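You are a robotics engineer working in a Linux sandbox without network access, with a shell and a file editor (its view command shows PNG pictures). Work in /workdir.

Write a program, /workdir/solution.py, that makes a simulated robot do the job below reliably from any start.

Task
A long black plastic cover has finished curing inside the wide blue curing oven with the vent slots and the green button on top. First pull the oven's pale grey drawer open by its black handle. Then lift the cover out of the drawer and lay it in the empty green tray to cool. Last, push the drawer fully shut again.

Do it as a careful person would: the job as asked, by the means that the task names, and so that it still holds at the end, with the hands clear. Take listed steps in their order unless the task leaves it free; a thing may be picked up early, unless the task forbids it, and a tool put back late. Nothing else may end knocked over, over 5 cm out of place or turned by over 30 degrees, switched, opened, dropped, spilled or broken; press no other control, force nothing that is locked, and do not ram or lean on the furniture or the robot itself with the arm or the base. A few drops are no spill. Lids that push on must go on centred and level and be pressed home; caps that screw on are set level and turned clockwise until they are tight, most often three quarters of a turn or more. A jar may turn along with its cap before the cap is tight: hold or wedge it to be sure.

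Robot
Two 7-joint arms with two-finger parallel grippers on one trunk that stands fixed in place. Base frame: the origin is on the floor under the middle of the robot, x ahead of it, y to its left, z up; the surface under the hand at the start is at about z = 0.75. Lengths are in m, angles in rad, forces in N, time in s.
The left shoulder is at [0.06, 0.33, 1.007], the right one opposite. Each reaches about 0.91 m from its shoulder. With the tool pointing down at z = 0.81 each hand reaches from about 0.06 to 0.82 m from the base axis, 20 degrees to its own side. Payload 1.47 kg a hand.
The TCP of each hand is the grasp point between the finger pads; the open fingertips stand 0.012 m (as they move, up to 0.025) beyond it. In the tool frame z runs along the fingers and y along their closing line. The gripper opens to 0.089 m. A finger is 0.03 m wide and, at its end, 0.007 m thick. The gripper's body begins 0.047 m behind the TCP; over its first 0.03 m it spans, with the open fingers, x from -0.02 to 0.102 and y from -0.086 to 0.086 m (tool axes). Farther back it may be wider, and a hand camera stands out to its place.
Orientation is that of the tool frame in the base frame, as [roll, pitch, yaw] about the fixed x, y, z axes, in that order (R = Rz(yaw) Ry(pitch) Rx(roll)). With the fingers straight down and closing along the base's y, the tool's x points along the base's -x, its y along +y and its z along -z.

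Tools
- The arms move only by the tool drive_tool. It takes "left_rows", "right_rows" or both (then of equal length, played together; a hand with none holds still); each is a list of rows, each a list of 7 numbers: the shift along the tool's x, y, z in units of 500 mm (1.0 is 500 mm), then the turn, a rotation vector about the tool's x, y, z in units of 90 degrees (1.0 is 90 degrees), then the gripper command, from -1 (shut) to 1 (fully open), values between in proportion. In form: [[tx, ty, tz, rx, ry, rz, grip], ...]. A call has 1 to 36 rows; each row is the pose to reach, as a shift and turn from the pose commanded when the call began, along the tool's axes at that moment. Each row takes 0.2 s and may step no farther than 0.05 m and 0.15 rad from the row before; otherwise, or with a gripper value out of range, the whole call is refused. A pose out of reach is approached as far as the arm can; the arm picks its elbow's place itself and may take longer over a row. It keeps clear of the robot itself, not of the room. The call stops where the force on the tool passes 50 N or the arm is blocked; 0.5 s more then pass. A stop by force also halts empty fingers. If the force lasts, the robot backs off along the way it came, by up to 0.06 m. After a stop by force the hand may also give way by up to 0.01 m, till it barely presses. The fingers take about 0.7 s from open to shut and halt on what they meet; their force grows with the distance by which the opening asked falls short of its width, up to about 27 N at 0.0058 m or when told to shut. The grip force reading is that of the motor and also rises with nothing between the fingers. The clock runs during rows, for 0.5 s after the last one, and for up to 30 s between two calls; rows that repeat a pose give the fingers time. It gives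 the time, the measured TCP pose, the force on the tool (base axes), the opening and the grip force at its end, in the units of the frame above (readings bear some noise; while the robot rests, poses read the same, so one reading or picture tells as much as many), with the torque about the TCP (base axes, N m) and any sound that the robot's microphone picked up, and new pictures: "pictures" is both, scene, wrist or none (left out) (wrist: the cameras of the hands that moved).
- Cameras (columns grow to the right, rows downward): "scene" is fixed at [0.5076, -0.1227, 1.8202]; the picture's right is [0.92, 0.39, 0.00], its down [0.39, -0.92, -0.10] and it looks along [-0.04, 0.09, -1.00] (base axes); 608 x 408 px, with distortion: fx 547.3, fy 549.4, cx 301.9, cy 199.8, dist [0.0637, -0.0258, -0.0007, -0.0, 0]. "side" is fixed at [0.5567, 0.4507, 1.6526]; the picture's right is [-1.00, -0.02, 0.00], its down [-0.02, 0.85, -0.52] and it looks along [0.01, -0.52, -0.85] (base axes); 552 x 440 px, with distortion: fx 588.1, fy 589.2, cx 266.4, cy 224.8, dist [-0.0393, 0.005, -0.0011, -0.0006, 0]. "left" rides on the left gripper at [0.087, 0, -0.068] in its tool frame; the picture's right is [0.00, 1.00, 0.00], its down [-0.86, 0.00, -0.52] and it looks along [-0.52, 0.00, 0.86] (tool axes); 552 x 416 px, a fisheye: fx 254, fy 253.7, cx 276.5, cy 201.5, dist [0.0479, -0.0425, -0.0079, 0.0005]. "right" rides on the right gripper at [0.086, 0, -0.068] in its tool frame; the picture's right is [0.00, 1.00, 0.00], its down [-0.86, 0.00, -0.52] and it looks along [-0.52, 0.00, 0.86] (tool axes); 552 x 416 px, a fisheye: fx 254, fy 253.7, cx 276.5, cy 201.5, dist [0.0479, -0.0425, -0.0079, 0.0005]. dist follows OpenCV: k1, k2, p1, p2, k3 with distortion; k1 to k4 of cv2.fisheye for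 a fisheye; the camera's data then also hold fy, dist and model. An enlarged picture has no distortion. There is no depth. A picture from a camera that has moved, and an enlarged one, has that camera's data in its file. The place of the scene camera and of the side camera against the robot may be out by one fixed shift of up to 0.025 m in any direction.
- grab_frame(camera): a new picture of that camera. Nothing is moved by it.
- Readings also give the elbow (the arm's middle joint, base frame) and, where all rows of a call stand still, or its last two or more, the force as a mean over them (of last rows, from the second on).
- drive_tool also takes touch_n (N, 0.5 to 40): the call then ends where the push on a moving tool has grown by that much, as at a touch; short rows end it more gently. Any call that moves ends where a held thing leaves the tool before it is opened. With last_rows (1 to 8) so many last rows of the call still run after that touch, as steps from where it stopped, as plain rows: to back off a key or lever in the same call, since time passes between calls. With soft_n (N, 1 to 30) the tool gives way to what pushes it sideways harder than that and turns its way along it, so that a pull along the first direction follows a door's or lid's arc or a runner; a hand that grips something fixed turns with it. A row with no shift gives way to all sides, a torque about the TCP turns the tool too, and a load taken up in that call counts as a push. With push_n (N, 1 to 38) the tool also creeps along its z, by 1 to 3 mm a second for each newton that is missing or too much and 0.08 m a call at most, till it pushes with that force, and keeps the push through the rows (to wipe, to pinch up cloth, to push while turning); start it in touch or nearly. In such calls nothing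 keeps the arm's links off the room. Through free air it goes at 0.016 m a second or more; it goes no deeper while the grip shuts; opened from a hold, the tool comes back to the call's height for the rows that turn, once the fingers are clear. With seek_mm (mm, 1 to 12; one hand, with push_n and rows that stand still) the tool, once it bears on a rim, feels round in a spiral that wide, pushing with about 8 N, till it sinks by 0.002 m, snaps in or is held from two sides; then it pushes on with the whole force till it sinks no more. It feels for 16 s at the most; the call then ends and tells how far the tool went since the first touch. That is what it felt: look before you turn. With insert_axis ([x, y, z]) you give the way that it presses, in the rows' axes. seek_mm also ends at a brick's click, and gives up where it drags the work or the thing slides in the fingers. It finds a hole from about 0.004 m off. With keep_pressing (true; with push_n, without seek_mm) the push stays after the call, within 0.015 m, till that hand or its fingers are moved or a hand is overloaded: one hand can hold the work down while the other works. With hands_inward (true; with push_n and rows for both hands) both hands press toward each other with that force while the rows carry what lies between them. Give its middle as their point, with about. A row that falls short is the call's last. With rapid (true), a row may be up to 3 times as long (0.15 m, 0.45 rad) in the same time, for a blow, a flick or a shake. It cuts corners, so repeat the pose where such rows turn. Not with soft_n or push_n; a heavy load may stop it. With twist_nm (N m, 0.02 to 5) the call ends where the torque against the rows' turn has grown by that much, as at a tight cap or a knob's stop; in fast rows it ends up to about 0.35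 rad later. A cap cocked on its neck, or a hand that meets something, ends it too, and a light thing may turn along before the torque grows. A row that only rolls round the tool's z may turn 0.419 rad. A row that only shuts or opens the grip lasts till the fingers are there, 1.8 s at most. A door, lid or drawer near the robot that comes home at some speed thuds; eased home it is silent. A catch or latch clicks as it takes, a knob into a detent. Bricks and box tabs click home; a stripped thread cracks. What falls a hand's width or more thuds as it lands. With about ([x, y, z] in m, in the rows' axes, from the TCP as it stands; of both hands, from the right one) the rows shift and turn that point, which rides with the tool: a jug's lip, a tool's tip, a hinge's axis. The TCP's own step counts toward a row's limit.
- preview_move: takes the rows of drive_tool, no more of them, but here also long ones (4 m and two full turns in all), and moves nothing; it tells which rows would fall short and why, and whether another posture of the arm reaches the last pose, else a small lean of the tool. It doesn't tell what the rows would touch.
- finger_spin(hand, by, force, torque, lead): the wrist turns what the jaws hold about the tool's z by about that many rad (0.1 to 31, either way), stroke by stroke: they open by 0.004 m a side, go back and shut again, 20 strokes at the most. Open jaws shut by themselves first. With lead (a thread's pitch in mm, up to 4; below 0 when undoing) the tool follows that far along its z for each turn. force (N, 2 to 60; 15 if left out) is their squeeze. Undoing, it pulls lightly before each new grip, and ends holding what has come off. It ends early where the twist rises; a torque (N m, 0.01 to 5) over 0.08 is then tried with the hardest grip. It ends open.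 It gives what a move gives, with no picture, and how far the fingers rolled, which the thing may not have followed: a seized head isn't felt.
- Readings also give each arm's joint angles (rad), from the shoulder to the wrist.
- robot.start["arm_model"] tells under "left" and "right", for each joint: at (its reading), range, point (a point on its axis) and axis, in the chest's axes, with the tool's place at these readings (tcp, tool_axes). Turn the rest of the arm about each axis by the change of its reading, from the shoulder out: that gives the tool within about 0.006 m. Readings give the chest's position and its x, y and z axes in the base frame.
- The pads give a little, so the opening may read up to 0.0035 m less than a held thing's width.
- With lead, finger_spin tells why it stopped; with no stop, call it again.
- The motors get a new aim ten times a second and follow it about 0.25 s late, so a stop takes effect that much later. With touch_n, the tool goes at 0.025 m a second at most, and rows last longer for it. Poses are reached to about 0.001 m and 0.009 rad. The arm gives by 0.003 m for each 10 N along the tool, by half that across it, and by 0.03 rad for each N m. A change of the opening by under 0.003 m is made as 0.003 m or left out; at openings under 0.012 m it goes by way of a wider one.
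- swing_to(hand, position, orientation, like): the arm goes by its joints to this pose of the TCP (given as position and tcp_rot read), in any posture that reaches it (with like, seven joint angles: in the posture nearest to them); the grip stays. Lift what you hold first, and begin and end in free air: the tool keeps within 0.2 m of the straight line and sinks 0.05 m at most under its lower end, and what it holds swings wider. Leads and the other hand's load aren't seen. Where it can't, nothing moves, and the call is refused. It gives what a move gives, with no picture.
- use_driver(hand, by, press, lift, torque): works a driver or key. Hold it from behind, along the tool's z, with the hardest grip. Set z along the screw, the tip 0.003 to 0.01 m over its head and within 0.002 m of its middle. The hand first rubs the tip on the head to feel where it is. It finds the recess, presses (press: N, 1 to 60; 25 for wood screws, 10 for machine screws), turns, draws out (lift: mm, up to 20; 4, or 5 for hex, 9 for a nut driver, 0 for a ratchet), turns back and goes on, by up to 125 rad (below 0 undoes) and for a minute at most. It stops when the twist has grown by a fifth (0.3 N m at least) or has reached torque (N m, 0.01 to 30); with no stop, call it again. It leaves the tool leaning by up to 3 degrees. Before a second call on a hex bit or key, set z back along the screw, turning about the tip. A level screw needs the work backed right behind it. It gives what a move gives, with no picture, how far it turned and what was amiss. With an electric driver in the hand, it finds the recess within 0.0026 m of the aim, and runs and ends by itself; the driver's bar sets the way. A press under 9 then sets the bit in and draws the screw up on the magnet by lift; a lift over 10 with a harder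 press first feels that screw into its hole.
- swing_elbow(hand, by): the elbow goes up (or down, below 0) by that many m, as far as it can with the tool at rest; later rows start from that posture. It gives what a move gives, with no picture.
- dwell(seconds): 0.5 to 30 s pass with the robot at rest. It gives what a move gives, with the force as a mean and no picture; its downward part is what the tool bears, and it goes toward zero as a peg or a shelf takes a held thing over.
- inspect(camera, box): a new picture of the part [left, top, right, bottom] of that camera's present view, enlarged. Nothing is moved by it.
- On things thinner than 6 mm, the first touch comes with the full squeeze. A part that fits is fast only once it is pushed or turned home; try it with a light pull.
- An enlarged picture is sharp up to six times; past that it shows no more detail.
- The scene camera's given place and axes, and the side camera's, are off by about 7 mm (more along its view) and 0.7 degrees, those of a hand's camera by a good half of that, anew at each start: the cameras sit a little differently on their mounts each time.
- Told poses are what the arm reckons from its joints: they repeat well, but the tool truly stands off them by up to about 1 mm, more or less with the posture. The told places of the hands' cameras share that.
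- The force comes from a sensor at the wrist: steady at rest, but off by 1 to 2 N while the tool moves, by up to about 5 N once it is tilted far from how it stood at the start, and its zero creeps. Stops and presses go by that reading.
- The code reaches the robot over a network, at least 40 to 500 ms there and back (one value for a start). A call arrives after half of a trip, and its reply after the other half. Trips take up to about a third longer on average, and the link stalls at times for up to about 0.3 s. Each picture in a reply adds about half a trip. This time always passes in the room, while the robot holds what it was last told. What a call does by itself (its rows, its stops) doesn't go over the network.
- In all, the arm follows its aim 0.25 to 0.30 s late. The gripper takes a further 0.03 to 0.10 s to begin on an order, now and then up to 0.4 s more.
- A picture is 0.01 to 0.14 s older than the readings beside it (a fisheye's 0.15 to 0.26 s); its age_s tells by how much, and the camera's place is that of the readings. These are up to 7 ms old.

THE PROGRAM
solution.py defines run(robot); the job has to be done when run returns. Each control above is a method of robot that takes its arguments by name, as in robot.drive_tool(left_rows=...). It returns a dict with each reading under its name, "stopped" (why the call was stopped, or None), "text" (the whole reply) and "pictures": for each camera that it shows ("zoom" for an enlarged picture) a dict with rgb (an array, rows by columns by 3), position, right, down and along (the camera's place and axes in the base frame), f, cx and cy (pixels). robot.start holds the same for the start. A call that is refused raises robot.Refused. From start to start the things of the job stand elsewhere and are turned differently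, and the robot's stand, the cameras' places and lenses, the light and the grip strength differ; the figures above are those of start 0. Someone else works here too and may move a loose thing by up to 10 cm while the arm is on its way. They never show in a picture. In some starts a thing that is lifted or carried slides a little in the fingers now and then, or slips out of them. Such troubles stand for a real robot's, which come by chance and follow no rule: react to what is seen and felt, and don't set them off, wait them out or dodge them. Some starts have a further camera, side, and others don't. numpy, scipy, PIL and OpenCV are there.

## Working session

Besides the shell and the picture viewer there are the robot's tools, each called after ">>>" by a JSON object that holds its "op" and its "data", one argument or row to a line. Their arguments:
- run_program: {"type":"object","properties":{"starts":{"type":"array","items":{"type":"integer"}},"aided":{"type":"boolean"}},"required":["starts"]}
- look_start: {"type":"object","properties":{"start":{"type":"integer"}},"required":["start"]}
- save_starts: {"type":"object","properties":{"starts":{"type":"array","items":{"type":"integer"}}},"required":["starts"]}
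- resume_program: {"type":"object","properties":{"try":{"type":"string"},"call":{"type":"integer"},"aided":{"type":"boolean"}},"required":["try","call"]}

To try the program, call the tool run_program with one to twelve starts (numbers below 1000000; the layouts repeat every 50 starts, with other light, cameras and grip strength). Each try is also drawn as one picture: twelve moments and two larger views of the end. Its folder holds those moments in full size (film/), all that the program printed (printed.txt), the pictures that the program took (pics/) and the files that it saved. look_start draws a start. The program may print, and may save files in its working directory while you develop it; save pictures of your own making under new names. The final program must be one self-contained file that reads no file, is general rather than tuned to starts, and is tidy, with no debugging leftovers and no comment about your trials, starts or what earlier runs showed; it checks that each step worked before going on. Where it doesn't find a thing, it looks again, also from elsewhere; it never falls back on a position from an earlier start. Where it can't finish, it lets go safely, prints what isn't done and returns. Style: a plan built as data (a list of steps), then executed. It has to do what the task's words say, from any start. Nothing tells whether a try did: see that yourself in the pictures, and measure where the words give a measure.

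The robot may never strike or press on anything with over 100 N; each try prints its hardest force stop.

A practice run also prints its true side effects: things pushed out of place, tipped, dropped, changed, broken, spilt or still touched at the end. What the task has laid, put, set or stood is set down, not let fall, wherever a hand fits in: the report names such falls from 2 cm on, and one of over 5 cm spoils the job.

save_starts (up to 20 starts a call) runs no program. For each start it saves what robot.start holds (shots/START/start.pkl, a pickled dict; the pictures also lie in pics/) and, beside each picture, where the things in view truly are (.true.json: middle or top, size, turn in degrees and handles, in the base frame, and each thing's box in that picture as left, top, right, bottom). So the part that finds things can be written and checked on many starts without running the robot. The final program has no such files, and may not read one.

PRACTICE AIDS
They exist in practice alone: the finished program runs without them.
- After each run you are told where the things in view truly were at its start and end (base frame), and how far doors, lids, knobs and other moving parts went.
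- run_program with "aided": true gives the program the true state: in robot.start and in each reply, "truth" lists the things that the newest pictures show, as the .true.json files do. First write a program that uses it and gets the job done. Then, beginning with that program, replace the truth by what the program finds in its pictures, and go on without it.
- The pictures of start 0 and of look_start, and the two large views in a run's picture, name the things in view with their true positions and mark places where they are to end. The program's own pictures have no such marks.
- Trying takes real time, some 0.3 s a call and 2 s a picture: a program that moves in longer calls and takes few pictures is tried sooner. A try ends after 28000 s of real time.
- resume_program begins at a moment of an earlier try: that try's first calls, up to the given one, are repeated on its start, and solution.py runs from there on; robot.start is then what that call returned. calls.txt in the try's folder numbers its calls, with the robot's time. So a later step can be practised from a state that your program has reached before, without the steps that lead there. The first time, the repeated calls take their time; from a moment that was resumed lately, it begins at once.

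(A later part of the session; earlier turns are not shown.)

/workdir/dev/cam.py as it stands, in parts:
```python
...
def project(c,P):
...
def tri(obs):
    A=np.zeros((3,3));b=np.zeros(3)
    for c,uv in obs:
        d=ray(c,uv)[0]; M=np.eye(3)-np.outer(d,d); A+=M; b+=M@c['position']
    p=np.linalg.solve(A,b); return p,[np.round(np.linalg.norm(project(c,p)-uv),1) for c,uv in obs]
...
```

View /workdir/dev/a.png

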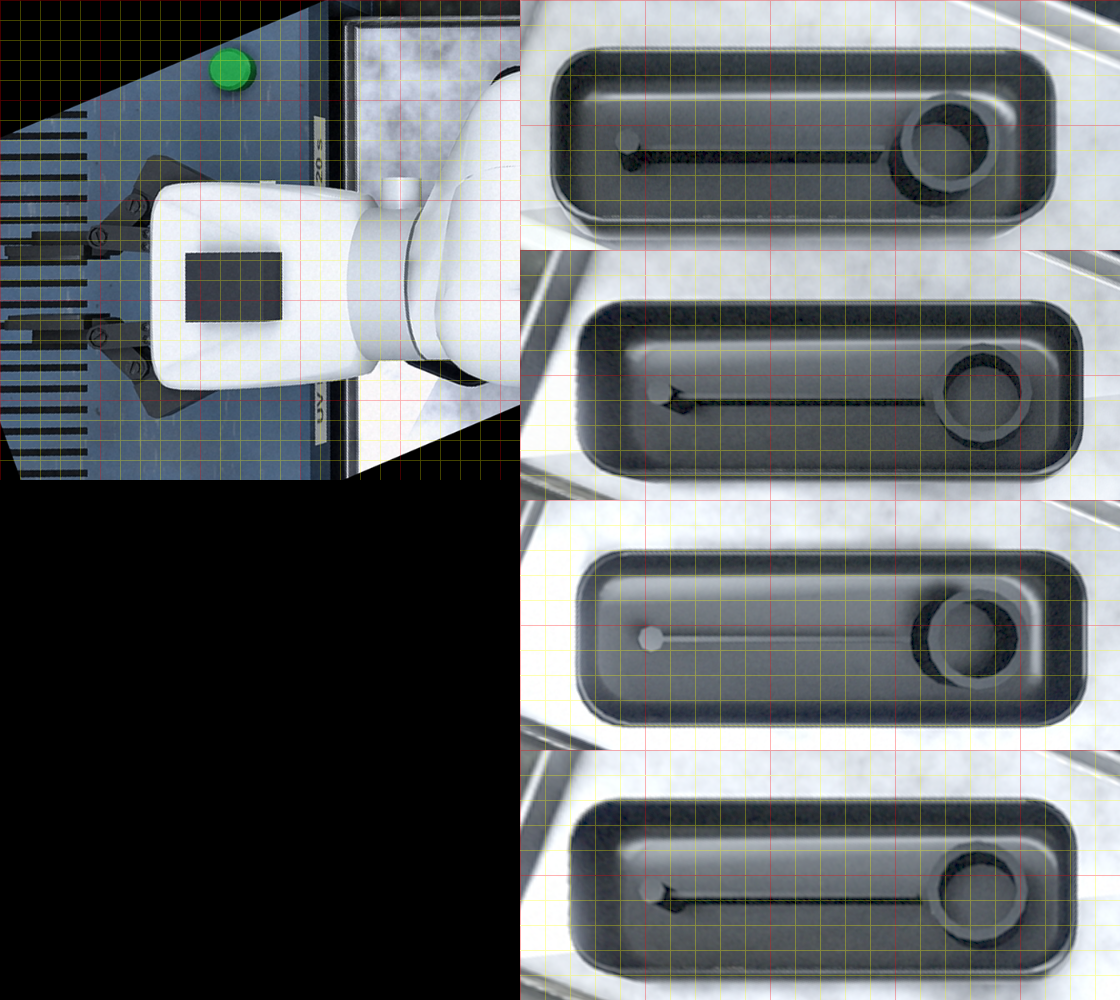

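```bash
cd /workdir; cat > dev/meas2.py <<'E'
import sys; sys.path.insert(0,'dev')
from cam import *
from scipy.spatial.transform import Rotation as Rot
from scipy.optimize import least_squares
from scipy.ndimage import map_coordinates,gaussian_filter
np.set_printoptions(precision=4,suppress=True,linewidth=200)
def Z(t): return pickle.load(open(f'runs/004_start0/z_{t}.pkl','rb'))['pictures']['zoom']
def L(t): return pickle.load(open(f'runs/003_start0/r_{t}.pkl','rb'))['pictures']['right']
V=[(Z(t),0.1676) for t in ['c1','c2','c3','c4']]+[(L(t),0) for t in ['v1','v2','v3','v4']]+[(L(t),0.1676) for t in ['w0','w1','w2']]
def adj(c,m):
    A=np.c_[c['right'],c['down'],c['along']]; B=A@Rot.from_rotvec(m[3:]).as_matrix()
    return dict(c,position=c['position']+A@m[:3],right=B[:,0],down=B[:,1],along=B[:,2])
names=['px','pb','pw','pz0','pz1','ox','ow','oz','hr','hy','lz0','lz1','lw','panx','panw','panz','cl','cw']
g0=dict(px=.035,pb=.045,pw=.182,pz0=.754,pz1=.834,ox=.047,ow=.18,oz=.872,hr=.006,hy=.06,lz0=.849,lz1=.867,lw=.095,panx=.215,panw=.16,panz=.781,cl=.1,cw=.035)
def seg(a,b,n): return np.linspace(a,b,n),np.tile((np.array(b)-a)/np.linalg.norm(np.array(b)-a),(n,1))
def model(g,c,o):
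    H=np.array([.803,-.12,0]); S=[]; d=np.array([-o,0,0]); front=c['position'][0]<.803-o+g['px']
    def add(a,b,n,off=0): p,t=seg(np.array(a,float),np.array(b,float),n); S.append((p+H+off,t))
    if front:
        add([g['px'],-.17,g['pz0']],[g['px'],.17,g['pz0']],20,d)
        for s in(-1,1): add([g['px'],s*g['pw'],.76],[g['px'],s*g['pw'],.825],6,d)
    add([g['px'],-.17,g['pz1']],[g['px'],.17,g['pz1']],20,d)
    add([g['pb'],-.17,g['pz1']],[g['pb'],.17,g['pz1']],20,d)
    for z in('lz0','lz1'): add([g['ox'],-.08,g[z]],[g['ox'],.08,g[z]],12)
    for s in(-1,1): add([g['ox'],s*g['lw'],.852],[g['ox'],s*g['lw'],.864],3)
    for a,b,n in [([0,-.04,.802],[0,.04,.802],10),([.018,g['hy'],.802],[.028,g['hy'],.802],3),([.018,-g['hy'],.802],[.028,-g['hy'],.802],3)]:
        p,t=seg(np.array(a),np.array(b),n); p=p+H+d; nn=np.cross(t,p-c['position']); nn/=np.linalg.norm(nn,axis=1)[:,None]
        S.append((p+g['hr']*nn,t)); S.append((p-g['hr']*nn,t))
    if o>0:
        add([g['panx'],-.14,g['panz']],[g['panx'],.14,g['panz']],20,d)
        for s in(-1,1): add([.1,s*g['panw'],g['panz']],[.2,s*g['panw'],g['panz']],8,d)
        a=np.radians(68); e=np.array([np.cos(a),np.sin(a),0]); n=np.array([-np.sin(a),np.cos(a),0]); C=np.array([0.7644,-0.152,0.791])-H
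        for s in(-1,1):
            if s*n@(c['position']-C-H)<.035: add(C+s*g['cw']*n-.07*e,C+s*g['cw']*n+.07*e,14)
            if s*e@(c['position']-C-H)<.1: add(C+s*g['cl']*e-.015*n,C+s*g['cl']*e+.015*n,5)
    return np.vstack([s[0] for s in S]),np.vstack([s[1] for s in S])
G=[gaussian_filter(np.sqrt(c['rgb'].astype(float).mean(2)),0.8) for c,o in V]
x=np.r_[np.zeros(6),[g0[n] for n in names]]; x0=x.copy()
for rng in [.008,.006,.004,.003,.002,.002,.0015]:
    obs=[]
    for (c,o),I in zip(V,G):
        cc=adj(c,x[:6]); P,T=model(dict(zip(names,x[6:])),cc,o); u=project(cc,P); t=project(cc,P+1e-3*T)-u; t/=np.linalg.norm(t,axis=1)[:,None]+1e-9; n=t[:,::-1]*[1,-1]
        sc=c['f']/np.linalg.norm(P-cc['position'],axis=1); s=np.linspace(-1,1,41)[None]*np.maximum(2,rng*sc)[:,None]
        f=lambda k:map_coordinates(I,[(u[:,1:]+(s+k)*n[:,1:]),(u[:,:1]+(s+k)*n[:,:1])],order=1,mode='nearest')
        g=np.abs(f(.7)-f(-.7)); j=(g*np.exp(-.5*np.linspace(-1,1,41)**2)).argmax(1); ok=(j>0)&(j<40)&(g.max(1)>.4)&(u[:,0]>3)&(u[:,1]>3)&(u[:,0]<I.shape[1]-3)&(u[:,1]<I.shape[0]-3)
        obs.append((u+s[np.arange(len(j)),j][:,None]*n,n,ok,sc))
    def res(x):
        r=[(x[:6])/np.r_[[.003]*3,[.005]*3]*.5,(x[6:]-x0[6:])/.01]
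        for (c,o),(q,n,ok,sc) in zip(V,obs):
            cc=adj(c,x[:6]); P,T=model(dict(zip(names,x[6:])),adj(c,xc[:6]),o) if 0 else model(dict(zip(names,x[6:])),adj(c,xm),o)
            r.append((((project(cc,P)-q)*n).sum(1)/sc/.001)[ok])
        return np.concatenate(r)
    xm=x[:6].copy(); r=least_squares(res,x,loss='cauchy',x_scale=.001,diff_step=None); x=r.x; print(rng,np.median(abs(r.fun)),x[:6])
print({n:round(float(v),4) for n,v in zip(names,x[6:])})
ims=[]
for i in (0,2,5,6,8,10):
    c,o=V[i]; cc=adj(c,x[:6]); P,T=model(dict(zip(names,x[6:])),cc,o); im=np.zeros((552,552,3),np.uint8); im[:c['rgb'].shape[0]]=c['rgb']
    for u in project(cc,P): cv2.circle(im,(int(u[0]*16),int(u[1]*16)),20,(255,0,0),-1,cv2.LINE_AA,4)
    ims.append(im)
cv2.imwrite('dev/a.png',np.vstack([np.hstack(ims[:3]),np.hstack(ims[3:])])[...,::-1])
E
python3 dev/meas2.py
```

```text
0.008 0.8534555037424252 [-0.      0.0034  0.0056  0.0039  0.0049 -0.0005]
0.006 0.6242753909477059 [-0.0001  0.003   0.006   0.0027  0.0044 -0.0003]
0.004 0.49591978882644183 [-0.0003  0.0026  0.0062  0.0022  0.0043 -0.0007]
0.003 0.4554479682348663 [-0.0004  0.0025  0.0063  0.0022  0.004  -0.0007]
0.002 0.39869675471489685 [-0.0004  0.0025  0.0063  0.002   0.0041 -0.0008]
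0.002 0.3945404679123618 [-0.0004  0.0024  0.0063  0.0019  0.004  -0.0008]
0.0015 0.3528470769801771 [-0.0004  0.0023  0.0064  0.0018  0.0039 -0.001 ]
{'px': 0.0417, 'pb': 0.0418, 'pw': 0.1883, 'pz0': 0.7482, 'pz1': 0.836, 'ox': 0.0468, 'ow': 0.18, 'oz': 0.872, 'hr': 0.0028, 'hy': 0.0594, 'lz0': 0.8431, 'lz1': 0.862, 'lw': 0.0969, 'panx': 0.2043, 'panw': 0.1456, 'panz': 0.7979, 'cl': 0.0997, 'cw': 0.031}
```

View /workdir/dev/a.png

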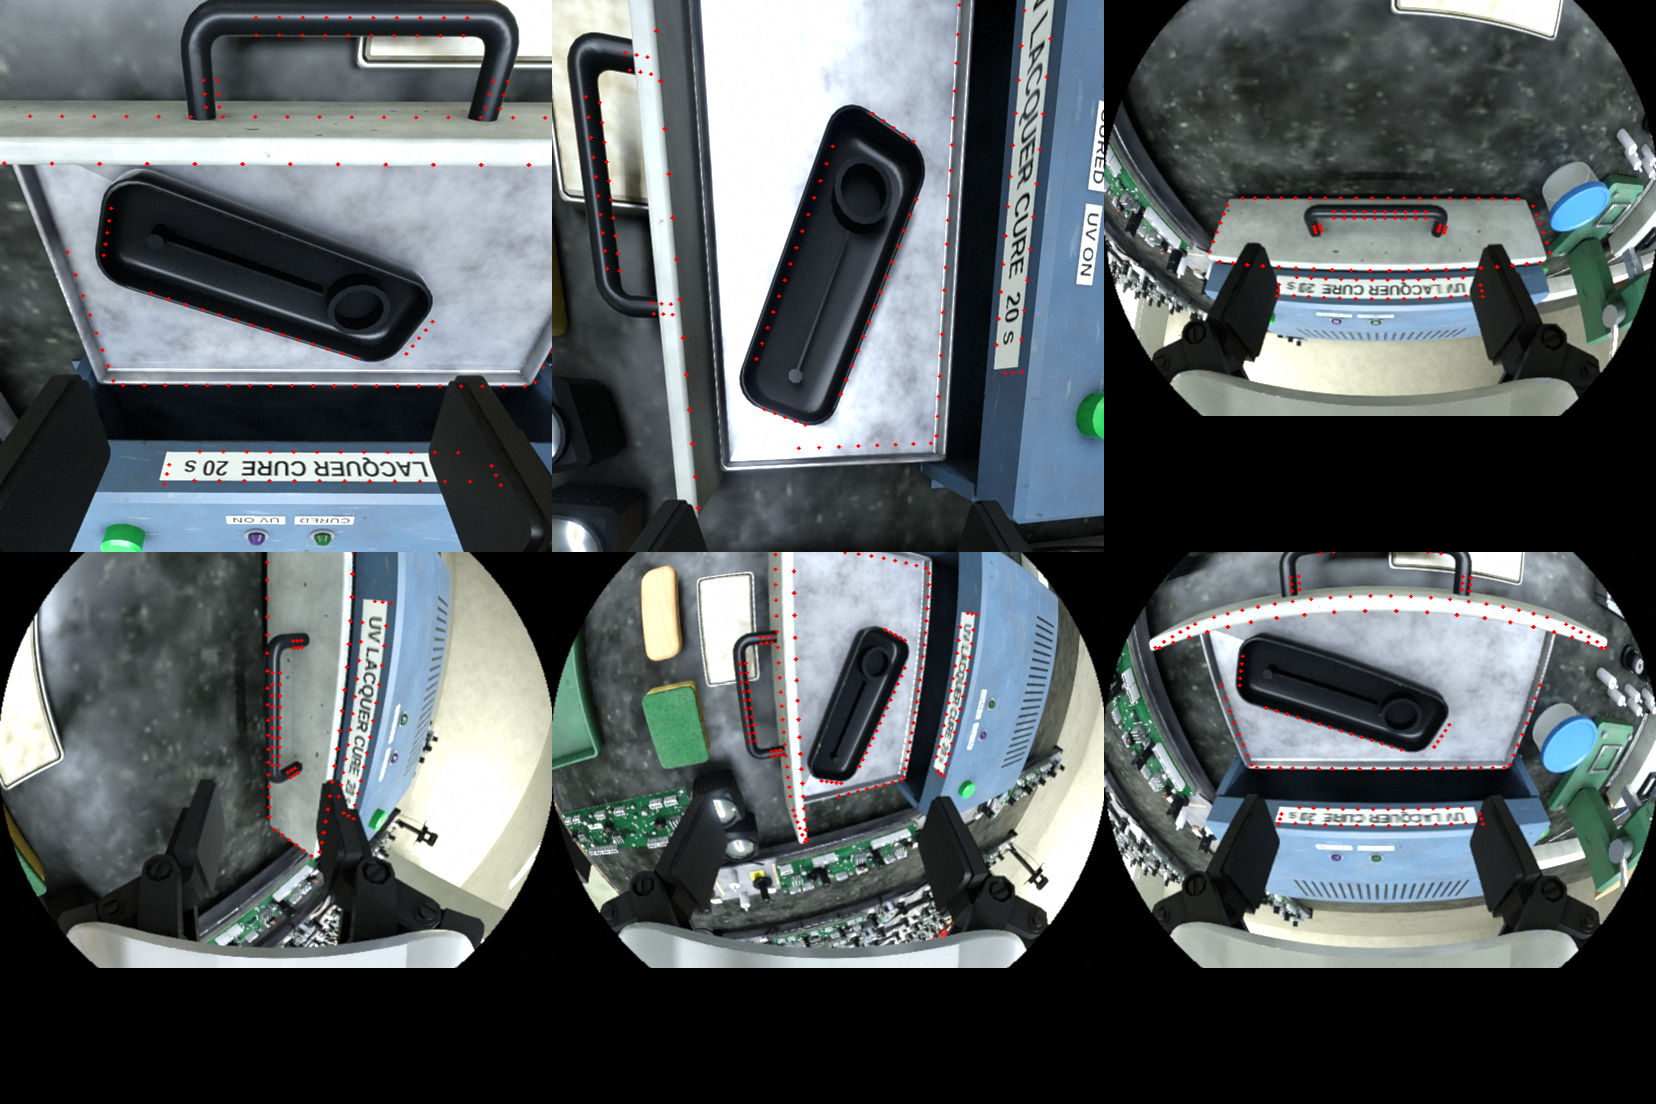

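```bash
cd /workdir; cat > dev/meas3.py <<'E'
import sys; sys.path.insert(0,'dev')
from cam import *
from scipy.spatial.transform import Rotation as Rot
from scipy.optimize import least_squares
from scipy.ndimage import map_coordinates,gaussian_filter
np.set_printoptions(precision=4,suppress=True,linewidth=200)
def Z(t): return pickle.load(open(f'runs/004_start0/z_{t}.pkl','rb'))['pictures']['zoom']
def L(t): return pickle.load(open(f'runs/003_start0/r_{t}.pkl','rb'))['pictures']['right']
V=[(Z(t),0.1676) for t in ['c1','c2','c3','c4']]+[(L(t),0) for t in ['v1','v2','v3','v4']]+[(L(t),0.1676) for t in ['w0','w1','w2']]
def adj(c,m):
    A=np.c_[c['right'],c['down'],c['along']]; B=A@Rot.from_rotvec(m[3:]).as_matrix()
    return dict(c,position=c['position']+A@m[:3],right=B[:,0],down=B[:,1],along=B[:,2])
k=552/700
pts={
 'pan floor far right':{0:(133,467),1:(1191-700,523),2:(484,1277-700),3:(1187-700,1085-700)},
 'pan lip far right':{0:(123,488),1:(1200-700,542),2:(498,1285-700),3:(1197-700,1101-700)},
 'pan floor near right':{1:(940-700,572),2:(228,1285-700),3:(975-700,1138-700)},
 'pan lip near right':{1:(930-700,593),2:(217,1298-700),3:(968-700,1156-700)},
 'post top':{0:(198,306),1:(1012-700,496),2:(309,1176-700),3:(1041-700,1063-700)},
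 'ring top':{0:(454,389),1:(1104-700,246),2:(390,945-700),3:(1108-700,880-700)},
 'label right bottom':{0:(211,573),2:(561,1167-700),3:(1248-700,1118-700)},
 'lamp green':{0:(408,683),3:(1377-700,960-700)},
}
def r0(m):
    r=[m/np.r_[[.003]*3,[.005]*3]]
    for n,o in pts.items():
        ob=[(adj(V[i][0],m),np.array(p)*k) for i,p in o.items()]; P,_=tri(ob); r+=[project(c,P)-u for c,u in ob]
    return np.concatenate(r)
m=least_squares(r0,np.zeros(6),x_scale=.001).x; print(m)
for n,o in pts.items(): print(n,*tri([(adj(V[i][0],m),np.array(p)*k) for i,p in o.items()]))
g0=dict(px=.035,pb=.045,pw=.18,pz0=.756,pz1=.836,ox=.047,hr=.006,hy=.06,lz0=.847,lz1=.865,lw=.095,panx=.22,panw=.16,panz=.783,cl=.1,cw=.035,oz=.872,ow=.18)
names=list(g0)
def model(g,c,o):
    H=np.array([.803,-.12,0]); S=[]; d=np.array([-o,0,0]); front=c['position'][0]<.803-o+.03
    def add(a,b,n,br,off=0):
        p=np.linspace(np.array(a,float),np.array(b,float),n); S.append((p+H+off,np.tile((p[-1]-p[0])/np.linalg.norm(p[-1]-p[0]),(n,1)),np.tile(br,(n,1))))
    if front:
        add([g['px'],-.17,g['pz0']],[g['px'],.17,g['pz0']],20,[0,0,1],d)
        for s in(-1,1): add([g['px'],s*g['pw'],.76],[g['px'],s*g['pw'],.825],6,[0,-s,0],d)
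        add([g['px'],-.17,g['pz1']],[g['px'],.17,g['pz1']],20,[1,0,0],d)
    add([g['pb'],-.17,g['pz1']],[g['pb'],.17,g['pz1']],20,[-1,0,0],d)
    for z,s in(('lz0',1),('lz1',-1)): add([g['ox'],-.08,g[z]],[g['ox'],.08,g[z]],12,[0,0,s])
    for s in(-1,1): add([g['ox'],s*g['lw'],.852],[g['ox'],s*g['lw'],.862],3,[0,-s,0])
    for s in(-1,1): add([.07,s*g['ow'],g['oz']],[.2,s*g['ow'],g['oz']],8,[0,-s,0])
    add([g['ox'],-.15,g['oz']],[g['ox'],.15,g['oz']],12,[0,0,1])
    for a,b,n in [([0,-.04,.802],[0,.04,.802],10),([.018,g['hy'],.802],[.028,g['hy'],.802],3),([.018,-g['hy'],.802],[.028,-g['hy'],.802],3)]:
        p=np.linspace(np.array(a),np.array(b),n); t=np.tile((p[-1]-p[0])/np.linalg.norm(p[-1]-p[0]),(n,1)); p=p+H+d; nn=np.cross(t,p-c['position']); nn/=np.linalg.norm(nn,axis=1)[:,None]
        S.append((p+g['hr']*nn,t,nn)); S.append((p-g['hr']*nn,t,-nn))
    if o>0:
        add([g['panx'],-.14,g['panz']],[g['panx'],.14,g['panz']],20,[-1,0,0],d)
        for s in(-1,1): add([.1,s*g['panw'],g['panz']],[.2,s*g['panw'],g['panz']],8,[0,-s,0],d)
        a=np.radians(68); e=np.array([np.cos(a),np.sin(a),0]); n=np.array([-np.sin(a),np.cos(a),0]); C=np.array([0.7644,-0.152,0.791])-H
        for s in(-1,1):
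            if s*n@(c['position']-C-H)<.035: add(C+s*g['cw']*n-.07*e,C+s*g['cw']*n+.07*e,14,s*n)
            if s*e@(c['position']-C-H)<.1: add(C+s*g['cl']*e-.015*n,C+s*g['cl']*e+.015*n,5,s*e)
    return [np.vstack([s[i] for s in S]) for i in range(3)]
G=[gaussian_filter(np.sqrt(c['rgb'].astype(float).mean(2)),0.8) for c,o in V]
x=np.r_[m,[g0[n] for n in names]]; x0=x.copy()
for rng in [.006,.005,.004,.003,.002,.002,.0015]:
    obs=[]
    for (c,o),I in zip(V,G):
        cc=adj(c,x[:6]); P,T,B=model(dict(zip(names,x[6:])),cc,o); u=project(cc,P); t=project(cc,P+1e-3*T)-u; t/=np.linalg.norm(t,axis=1)[:,None]+1e-9; n=t[:,::-1]*[1,-1]; n*=np.sign(((project(cc,P+1e-3*B)-u)*n).sum(1))[:,None]
        sc=c['f']/np.linalg.norm(P-cc['position'],axis=1); s=np.linspace(-1,1,41)[None]*np.maximum(2,rng*sc)[:,None]
        f=lambda k:map_coordinates(I,[(u[:,1:]+(s+k)*n[:,1:]),(u[:,:1]+(s+k)*n[:,:1])],order=1,mode='nearest')
        g=(f(.7)-f(-.7)); j=(g*np.exp(-.5*np.linspace(-1,1,41)**2)).argmax(1); ok=(j>0)&(j<40)&(g.max(1)>.4)&(u[:,0]>3)&(u[:,1]>3)&(u[:,0]<I.shape[1]-3)&(u[:,1]<I.shape[0]-3)
        obs.append((u+s[np.arange(len(j)),j][:,None]*n,n,ok,sc))
    def res(x):
        r=[(x[:6])/np.r_[[.003]*3,[.005]*3]*.5,(x[6:]-x0[6:])/.01]
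        for (c,o),(q,n,ok,sc) in zip(V,obs):
            cc=adj(c,x[:6]); P,T,B=model(dict(zip(names,x[6:])),adj(c,xm),o)
            r.append((((project(cc,P)-q)*n).sum(1)/sc/.001)[ok])
        return np.concatenate(r)
    xm=x[:6].copy(); r=least_squares(res,x,loss='cauchy',x_scale=.001); x=r.x; print(rng,np.median(abs(r.fun)),x[:6])
print({n:round(float(v),4) for n,v in zip(names,x[6:])})
for n,o in pts.items(): print(n,*tri([(adj(V[i][0],x[:6]),np.array(p)*k) for i,p in o.items()]))
ims=[]
for i in (0,2,4,5,6,10):
    c,o=V[i]; cc=adj(c,x[:6]); P,T,B=model(dict(zip(names,x[6:])),cc,o); im=np.zeros((480,552,3),np.uint8); im[:c['rgb'].shape[0]]=c['rgb'][:480]
    for u in project(cc,P): cv2.circle(im,(int(u[0]*16),int(u[1]*16)),20,(255,0,0),-1,cv2.LINE_AA,4)
    ims.append(im)
cv2.imwrite('dev/a.png',np.vstack([np.hstack(ims[:3]),np.hstack(ims[3:])])[...,::-1])
E
python3 dev/meas3.py | sed 's/np.float64//g'
```

```text
[ 0.002   0.0034  0.0108 -0.0007 -0.0005  0.0046]
pan floor far right [ 0.8598 -0.2862  0.7625] [(2.4), (2.7), (1.9), (1.1)]
pan lip far right [ 0.8596 -0.2873  0.7795] [(1.3), (0.9), (0.7), (1.4)]
pan floor near right [ 0.6895 -0.281   0.7667] [(1.3), (0.9), (0.7)]
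pan lip near right [ 0.684  -0.2863  0.7756] [(0.6), (0.5), (1.0)]
post top [ 0.7376 -0.2181  0.783 ] [(2.0), (0.8), (0.7), (1.1)]
ring top [ 0.7851 -0.0981  0.7805] [(2.8), (1.1), (0.5), (1.7)]
label right bottom [ 0.8403 -0.2172  0.8543] [(8.8), (1.4), (6.8)]
lamp green [ 0.8925 -0.1237  0.8739] [(1.2), (1.3)]
0.006 0.4395598653928971 [ 0.0026  0.0046  0.0079  0.0008  0.0026 -0.0008]
0.005 0.43864348735125397 [ 0.0024  0.0046  0.0077  0.0007  0.0038 -0.0013]
0.004 0.4024515229812253 [ 0.0024  0.0046  0.0077  0.0007  0.0038 -0.0012]
0.003 0.4138867673909959 [ 0.0023  0.0046  0.0077  0.0008  0.0039 -0.0012]
0.002 0.334635851041578 [ 0.0022  0.0046  0.0077  0.0008  0.0042 -0.001 ]
0.002 0.31195877614438006 [ 0.0022  0.0046  0.0077  0.0008  0.0042 -0.001 ]
0.0015 0.3178919121346424 [ 0.0023  0.0047  0.0078  0.0009  0.0041 -0.0011]
{'px': 0.0349, 'pb': 0.0447, 'pw': 0.1775, 'pz0': 0.7587, 'pz1': 0.8362, 'ox': 0.0473, 'hr': 0.0056, 'hy': 0.0589, 'lz0': 0.8454, 'lz1': 0.8641, 'lw': 0.094, 'panx': 0.2272, 'panw': 0.1666, 'panz': 0.7803, 'cl': 0.0987, 'cw': 0.0346, 'oz': 0.871, 'ow': 0.1871}
pan floor far right [ 0.8617 -0.286   0.7646] [(1.2), (2.9), (1.9), (0.4)]
pan lip far right [ 0.8615 -0.2871  0.7816] [(0.7), (1.1), (0.9), (0.3)]
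pan floor near right [ 0.6906 -0.2819  0.7693] [(1.5), (1.4), (1.1)]
pan lip near right [ 0.6851 -0.2873  0.7783] [(0.8), (1.1), (1.5)]
post top [ 0.7383 -0.2183  0.7851] [(0.5), (0.6), (0.4), (0.3)]
ring top [ 0.7851 -0.0974  0.7829] [(0.9), (1.4), (0.9), (0.6)]
label right bottom [ 0.8412 -0.2165  0.857 ] [(10.8), (2.0), (8.3)]
lamp green [ 0.8912 -0.1219  0.8777] [(0.6), (0.7)]
```

View /workdir/dev/a.png

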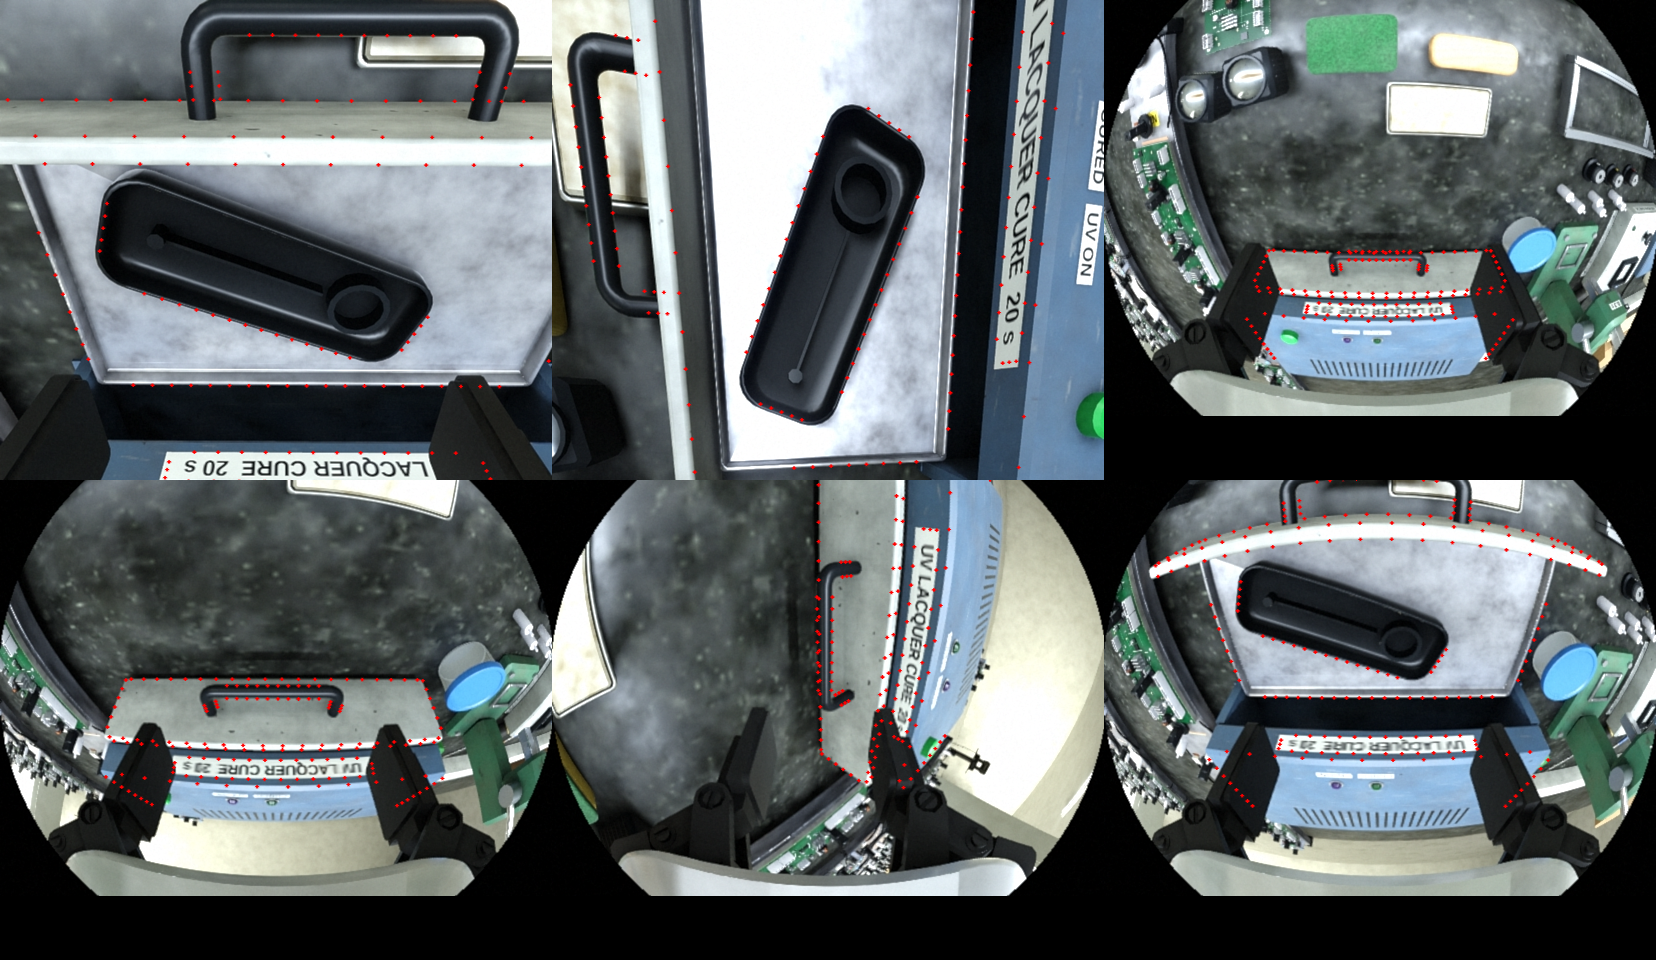

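```bash
cd /workdir; cat > dev/plan.py <<'E'
def rot(axis,deg): return Rot.from_rotvec(np.radians(deg)*np.asarray(axis,float)).as_matrix()
UP=np.array([0,0,1.])
def tip_z(w): return 0.012+np.sqrt(0.055**2-(0.0355-(0.0887-w)/2)**2)-0.042
def boxpts(lo,hi,step=0.006):
    ax=[np.linspace(a,b,max(2,int(np.ceil((b-a)/step))+1)) for a,b in zip(lo,hi)]
    P=np.stack(np.meshgrid(*ax,indexing='ij'),-1).reshape(-1,3)
    return P[(np.isclose(P,lo)|np.isclose(P,hi)).sum(1)>=2]
def hand_points(w):
    t=tip_z(w);h=w/2;link=0.053+0.39*w
    F=[boxpts((-.015,h,t-.013),(.015,h+.007,t)),boxpts((-.016,h,t-.045),(.016,h+.0135,t-.013))]
    B=[boxpts((-.017,h,t-.058),(.017,h+.02,t-.04)),boxpts((-.008,h,t-.09),(.008,link,t-.068)),boxpts((-.017,h,t-.07),(.017,(link+h+.02)/2,t-.055)),
       boxpts((-.028,0,-.1),(.028,.054,-.044)),boxpts((-.039,0,-.29),(.039,.054,-.1),.015),boxpts((-.06,0,-.135),(0,.018,-.083),.012),boxpts((.065,0,-.105),(.11,.016,-.048),.012)]
    m=lambda L:np.vstack([np.vstack(L),np.vstack(L)*[1,-1,1]])
    return m(F),m(B)
def stretch(p,R,S):
    z=R[...,2];D=p-0.247*z-S;al=(D*z).sum(-1);pe=np.sqrt(np.maximum((D*D).sum(-1)-al**2,0));return np.hypot(al,pe-0.076)
def clearance(P,boxes):
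    d=np.full(len(P),1.)
    for x0,x1,y0,y1,z1 in boxes:
        e=np.stack([np.maximum(x0-P[:,0],P[:,0]-x1),np.maximum(y0-P[:,1],P[:,1]-y1),P[:,2]-z1],1)
        d=np.minimum(d,np.linalg.norm(np.maximum(e,0),axis=1)+np.minimum(e.max(1),0))
    return d.min()
def plan_pinch(C,yaw,H,d,S=np.array([.06,-.33,1.007]),w=0.022,floor=0.769):
    e=np.array([np.cos(yaw),np.sin(yaw),0]);e*=np.sign(e[1]);n=np.cross(e,UP)
    F,B=hand_points(w);o=np.array([H[0],H[1],0])
    boxes=[(.047,.3,-.19,.19,.879),(.035-d,.045-d,-.18,.18,.837),(-1,1,-1,1,.79)]
    lips=[(.22-d,.228-d,-.17,.17,.781),(.035-d,.052-d,-.17,.17,.781)]+boxes[:2]
    out=[]
    for side in(-1,1):
      for a in range(-30,56,5):
        for b in np.arange(-20,26,2.5):
          R=rot(e,-b)@rot(n,a)@np.c_[e,n,-UP]
          for s in(-.02,0,.02):
            G=np.array([C[0],C[1],floor+.015])+s*e+side*.034*n
            down=np.cross(R[:,1],e);down*=-np.sign(down[2])
            low=(F@R.T);k=low[:,2].argmin();corner=F[k]*[1,0,1] if a else np.array([0,0,tip_z(w)])
            p=G-R@corner;p=p+down*((p[2]+low[k,2]-floor-.005)/-down[2]);p=p-e*.008*np.sin(np.radians(a))*0
            st=stretch(p,R,S)
            if st>.643: continue
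            pry=(b*side>0)
            out.append([(b/10)**2*(2.5 if pry else 1)+(a/35)**2+(s/.04)**2+(max(0,st-.625)/.015)**2,side,a,b,s,st,p,R])
    out.sort(key=lambda r:r[0]);best=None
    for r in out:
        if best and r[0]>best[0]:break
        p,R=r[6:8];c=min(clearance(B@R.T+p-o,boxes),clearance(F@R.T+p-o,lips)+.002)
        if c<.005:continue
        cost=r[0]+(max(0,.016-c)/.006)**2
        if not best or cost<best[0]:best=[cost]+r[1:]+[c]
    return best
E
cat dev/explib.py dev/plan.py > dev/tmp.py; cat >> dev/tmp.py <<'E'
import glob,json,os,time
np.set_printoptions(precision=3,suppress=True)
for s in range(30):
    T={}
    for f in glob.glob(f'shots/{s}/pics/*.true.json'):
        for t in json.load(open(f))['things']: T.setdefault(t['name'],{}).update(t)
    H=np.array(T['curing box drawer']['handles'][0])
    rel=[(k[:6],np.round(np.array(T[k]['centre'])-H,3)[:2].tolist()) for k in ['sponge','board brush','alcohol pad','lamp head'] if k in T]
    if 'black yoke cover' not in T: continue
    c=T['black yoke cover'];t0=time.time()
    b=plan_pinch(np.array(c['centre'])-[.169,0,0],np.radians(c['yaw']),H,.169)
    print(s,H[:2],np.array(c['centre'])[:2]-H[:2],c['yaw'],None if b is None else np.array(b[:6]+b[8:]),round(time.time()-t0,1),rel if s<6 else '')
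E
python3 dev/tmp.py
```

```text
0 [ 0.803 -0.12 ] [ 0.129 -0.032] 68.0 [ 1.291  1.    30.     2.5   -0.02   0.599  0.014] 0.2 [('sponge', [-0.248, -0.025]), ('board ', [-0.243, 0.1]), ('alcoho', [-0.177, 0.07]), ('lamp h', [-0.223, -0.13])]
1 [ 0.803 -0.02 ] [ 0.149 -0.046] -92.0 [ 2.088 -1.    25.    -2.5   -0.02   0.634  0.011] 0.1 [('sponge', [-0.176, 0.025]), ('board ', [-0.171, 0.15]), ('alcoho', [-0.105, 0.12]), ('lamp h', [-0.151, -0.08])]
2 [ 0.803 -0.07 ] [ 0.122 -0.012] -74.0 [ 4.723 -1.    -5.    -2.5   -0.02   0.641  0.005] 0.2 [('sponge', [-0.286, 0.025]), ('board ', [-0.281, 0.15]), ('alcoho', [-0.215, 0.12]), ('lamp h', [-0.251, -0.155])]
3 [ 0.803 -0.02 ] [0.138 0.01 ] 121.0 [ 3.797 -1.    15.    10.    -0.02   0.641  0.009] 0.1 [('sponge', [-0.304, 0.025]), ('board ', [-0.299, 0.15]), ('alcoho', [-0.233, 0.12]), ('lamp h', [-0.279, -0.08])]
4 [ 0.803 -0.07 ] [0.115 0.013] -85.0 [ 3.6    1.    25.    10.     0.     0.636  0.015] 0.2 [('sponge', [-0.304, 0.025]), ('board ', [-0.299, 0.15]), ('alcoho', [-0.233, 0.12]), ('lamp h', [-0.279, -0.08])]
5 [ 0.753 -0.02 ] [ 0.151 -0.036] -79.0 [ 0.196 -1.    -5.     0.     0.     0.622  0.013] 0.1 [('sponge', [-0.191, 0.025]), ('board ', [-0.186, 0.15]), ('alcoho', [-0.12, 0.12]), ('lamp h', [-0.166, -0.08])]
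7 [ 0.753 -0.02 ] [0.115 0.047] 77.0 [ 0.718  1.    15.     2.5   -0.02   0.627  0.014] 0.1 
8 [ 0.803 -0.02 ] [ 0.11  -0.022] -85.0 [ 3.43   1.    25.     7.5   -0.02   0.642  0.015] 0.2 
9 [ 0.753 -0.07 ] [0.157 0.043] -97.0 [ 0.082 -1.    10.     0.     0.     0.625  0.017] 0.1 
10 [ 0.753 -0.02 ] [ 0.1   -0.048] 97.0 [ 0.097  1.    10.     0.     0.     0.627  0.02 ] 0.1 
11 [ 0.753 -0.07 ] [0.142 0.031] 75.0 [ 0.602 -1.    10.    -2.5    0.02   0.626  0.014] 0.1 
12 [ 0.853 -0.12 ] [ 0.14  -0.031] 78.0 [ 8.774  1.    35.    15.    -0.02   0.636  0.009] 0.2 
14 [ 0.803 -0.02 ] [ 0.138 -0.041] 89.0 [ 3.587 -1.    20.    -2.5   -0.02   0.633  0.006] 0.2 
15 [ 0.753 -0.12 ] [0.145 0.004] -87.0 [ 0.648 -1.     0.    -5.     0.     0.618  0.015] 0.1 
18 [ 0.803 -0.02 ] [0.094 0.021] 93.0 [ 2.521  1.    30.     7.5   -0.02   0.63   0.016] 0.2 
19 [ 0.803 -0.07 ] [0.122 0.   ] -90.0 [ 4.348  1.    20.    10.    -0.02   0.631  0.01 ] 0.3 
21 [ 0.753 -0.02 ] [ 0.174 -0.042] -98.0 [ 0.144 -1.    10.     2.5    0.     0.618  0.016] 0.1 
22 [ 0.853 -0.12 ] [ 0.135 -0.014] -116.0 [ 2.101  1.    35.     5.    -0.02   0.631  0.014] 0.1 
23 [ 0.853 -0.12 ] [ 0.094 -0.006] -92.0 [ 4.888  1.    25.    10.     0.     0.639  0.01 ] 0.2 
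25 [ 0.803 -0.07 ] [0.122 0.   ] -90.0 [ 4.348  1.    20.    10.    -0.02   0.631  0.01 ] 0.3 
26 [ 0.803 -0.07 ] [ 0.137 -0.054] 123.0 [ 1.132 -1.    10.     5.    -0.02   0.629  0.012] 0.1 
27 [ 0.853 -0.02 ] [ 0.163 -0.032] -92.0 [ 5.464 -1.    30.    12.5   -0.02   0.638  0.007] 0.1 
29 [ 0.753 -0.07 ] [0.121 0.034] -82.0 [ 2.638  1.    10.     7.5    0.02   0.631  0.011] 0.2 
```

```bash
cd /workdir; cat > dev/tmp2.py <<'E'
import glob,json,os,numpy as np
for s in range(30):
    T={}
    for f in glob.glob(f'shots/{s}/pics/*.true.json'):
        for t in json.load(open(f))['things']: T.setdefault(t['name'],{}).update(t)
    H=np.array(T['curing box drawer']['handles'][0])
    rel=[(k[:6],np.round(np.array(T[k]['centre'])-H,3)[:2].tolist(),T[k].get('yaw')) for k in ['alcohol pad','sponge','board brush','lamp head','green pass tray','black yoke cover'] if k in T and 'centre' in T[k]]
    print(s,H[:2],*[f'{a} {b} {c}' for a,b,c in rel],sep=' | ')
E
python3 dev/tmp2.py
```

```text
0 | [ 0.803 -0.12 ] | alcoho [-0.177, 0.07] -90.0 | sponge [-0.248, -0.025] None | board  [-0.243, 0.1] -90.0 | lamp h [-0.223, -0.13] -82.0 | green  [-0.433, 0.12] 0.0 | black  [0.129, -0.032] 68.0
1 | [ 0.803 -0.02 ] | alcoho [-0.105, 0.12] -90.0 | sponge [-0.176, 0.025] None | board  [-0.171, 0.15] -90.0 | lamp h [-0.151, -0.08] -82.0 | green  [-0.361, 0.17] 0.0 | black  [0.149, -0.046] -92.0
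2 | [ 0.803 -0.07 ] | alcoho [-0.215, 0.12] -90.0 | sponge [-0.286, 0.025] None | board  [-0.281, 0.15] -90.0 | lamp h [-0.251, -0.155] -100.0 | green  [-0.471, 0.17] 0.0 | black  [0.122, -0.012] -74.0
3 | [ 0.803 -0.02 ] | alcoho [-0.233, 0.12] -90.0 | sponge [-0.304, 0.025] None | board  [-0.299, 0.15] -90.0 | lamp h [-0.279, -0.08] -82.0 | green  [-0.489, 0.17] 0.0 | black  [0.138, 0.01] 121.0
4 | [ 0.803 -0.07 ] | alcoho [-0.233, 0.12] -90.0 | sponge [-0.304, 0.025] None | board  [-0.299, 0.15] -90.0 | lamp h [-0.279, -0.08] -82.0 | green  [-0.489, 0.17] 0.0 | black  [0.115, 0.013] -85.0
5 | [ 0.753 -0.02 ] | alcoho [-0.12, 0.12] -90.0 | sponge [-0.191, 0.025] None | board  [-0.186, 0.15] -90.0 | lamp h [-0.166, -0.08] -82.0 | green  [-0.376, 0.17] 0.0 | black  [0.151, -0.036] -79.0
6 | [ 0.803 -0.12 ] | alcoho [-0.1, 0.12] -90.0 | sponge [-0.171, 0.025] None | board  [-0.166, 0.15] -90.0 | lamp h [-0.136, -0.155] -100.0 | green  [-0.356, 0.17] 0.0
7 | [ 0.753 -0.02 ] | alcoho [-0.177, 0.158] -90.0 | sponge [-0.248, 0.063] None | board  [-0.243, 0.188] -90.0 | lamp h [-0.213, -0.117] -100.0 | green  [-0.433, 0.208] 0.0 | black  [0.115, 0.047] 77.0
8 | [ 0.803 -0.02 ] | board  [-0.272, 0.15] -90.0 | black  [0.11, -0.022] -85.0
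9 | [ 0.753 -0.07 ] | alcoho [-0.177, 0.08] -90.0 | sponge [-0.248, -0.015] None | board  [-0.243, 0.11] -90.0 | lamp h [-0.223, -0.12] -82.0 | green  [-0.433, 0.13] 0.0 | black  [0.157, 0.043] -97.0
10 | [ 0.753 -0.02 ] | alcoho [-0.177, 0.152] -90.0 | sponge [-0.248, 0.057] None | board  [-0.243, 0.182] -90.0 | lamp h [-0.223, -0.048] -82.0 | green  [-0.433, 0.202] 0.0 | black  [0.1, -0.048] 97.0
11 | [ 0.753 -0.07 ] | alcoho [-0.214, 0.12] -90.0 | sponge [-0.285, 0.025] None | board  [-0.28, 0.15] -90.0 | lamp h [-0.26, -0.08] -82.0 | green  [-0.47, 0.17] 0.0 | black  [0.142, 0.031] 75.0
12 | [ 0.853 -0.12 ] | alcoho [-0.177, 0.074] -90.0 | sponge [-0.248, -0.021] None | board  [-0.243, 0.104] -90.0 | lamp h [-0.223, -0.126] -82.0 | green  [-0.433, 0.124] 0.0 | black  [0.14, -0.031] 78.0
13 | [ 0.753 -0.07 ] | alcoho [-0.177, 0.072] -90.0 | sponge [-0.248, -0.023] None | board  [-0.243, 0.102] -90.0 | lamp h [-0.213, -0.203] -100.0 | green  [-0.433, 0.122] 0.0
14 | [ 0.803 -0.02 ] | alcoho [-0.146, 0.12] -90.0 | sponge [-0.217, 0.025] None | board  [-0.212, 0.15] -90.0 | green  [-0.402, 0.17] 0.0 | black  [0.138, -0.041] 89.0
15 | [ 0.753 -0.12 ] | alcoho [-0.177, 0.085] -90.0 | sponge [-0.248, -0.01] None | board  [-0.243, 0.115] -90.0 | lamp h [-0.223, -0.115] -82.0 | green  [-0.433, 0.135] 0.0 | black  [0.145, 0.004] -87.0
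16 | [ 0.803 -0.12 ] | alcoho [-0.177, 0.08] -90.0 | board  [-0.243, 0.11] -90.0 | green  [-0.433, 0.13] 0.0
17 | [ 0.803 -0.07 ] | alcoho [-0.126, 0.12] -90.0 | sponge [-0.197, 0.025] None | board  [-0.192, 0.15] -90.0 | lamp h [-0.172, -0.08] -82.0 | green  [-0.382, 0.17] 0.0
18 | [ 0.803 -0.02 ] | alcoho [-0.135, 0.12] -90.0 | sponge [-0.206, 0.025] None | board  [-0.201, 0.15] -90.0 | lamp h [-0.181, -0.08] -82.0 | green  [-0.391, 0.17] 0.0 | black  [0.094, 0.021] 93.0
19 | [ 0.803 -0.07 ] | alcoho [-0.177, 0.081] -90.0 | sponge [-0.248, -0.014] None | board  [-0.243, 0.111] -90.0 | lamp h [-0.213, -0.194] -100.0 | green  [-0.433, 0.131] 0.0 | black  [0.122, 0.0] -90.0
20 | [ 0.803 -0.02 ] | lamp h [-0.223, -0.114] -82.0
21 | [ 0.753 -0.02 ] | alcoho [-0.092, 0.12] -90.0 | sponge [-0.163, 0.025] None | board  [-0.158, 0.15] -90.0 | lamp h [-0.138, -0.08] -82.0 | green  [-0.348, 0.17] 0.0 | black  [0.174, -0.042] -98.0
22 | [ 0.853 -0.12 ] | sponge [-0.189, 0.025] None | board  [-0.184, 0.15] -90.0 | lamp h [-0.154, -0.155] -100.0 | green  [-0.374, 0.17] 0.0 | black  [0.135, -0.014] -116.0
23 | [ 0.853 -0.12 ] | alcoho [-0.133, 0.12] -90.0 | sponge [-0.204, 0.025] None | board  [-0.199, 0.15] -90.0 | lamp h [-0.228, 0.565] -84.0 | green  [-0.389, 0.17] 0.0 | black  [0.094, -0.006] -92.0
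24 | [ 0.803 -0.02 ] | sponge [-0.22, 0.025] None | board  [-0.215, 0.15] -90.0 | lamp h [-0.228, 0.565] -84.0 | green  [-0.405, 0.17] 0.0
25 | [ 0.803 -0.07 ] | alcoho [-0.112, 0.12] -90.0 | sponge [-0.183, 0.025] None | board  [-0.178, 0.15] -90.0 | lamp h [-0.148, -0.155] -100.0 | green  [-0.368, 0.17] 0.0 | black  [0.122, 0.0] -90.0
26 | [ 0.803 -0.07 ] | alcoho [-0.096, 0.12] -90.0 | sponge [-0.167, 0.025] None | board  [-0.162, 0.15] -90.0 | green  [-0.352, 0.17] 0.0 | black  [0.137, -0.054] 123.0
27 | [ 0.853 -0.02 ] | alcoho [-0.154, 0.12] -90.0 | sponge [-0.225, 0.025] None | board  [-0.22, 0.15] -90.0 | lamp h [-0.2, -0.08] -82.0 | green  [-0.41, 0.17] 0.0 | black  [0.163, -0.032] -92.0
28 | [ 0.803 -0.02 ] | alcoho [-0.225, 0.12] -90.0 | sponge [-0.296, 0.025] None | board  [-0.291, 0.15] -90.0 | lamp h [-0.271, -0.08] -82.0 | green  [-0.481, 0.17] 0.0
29 | [ 0.753 -0.07 ] | alcoho [-0.093, 0.12] -90.0 | sponge [-0.164, 0.025] None | board  [-0.159, 0.15] -90.0 | lamp h [-0.139, -0.08] -82.0 | green  [-0.349, 0.17] 0.0 | black  [0.121, 0.034] -82.0
```

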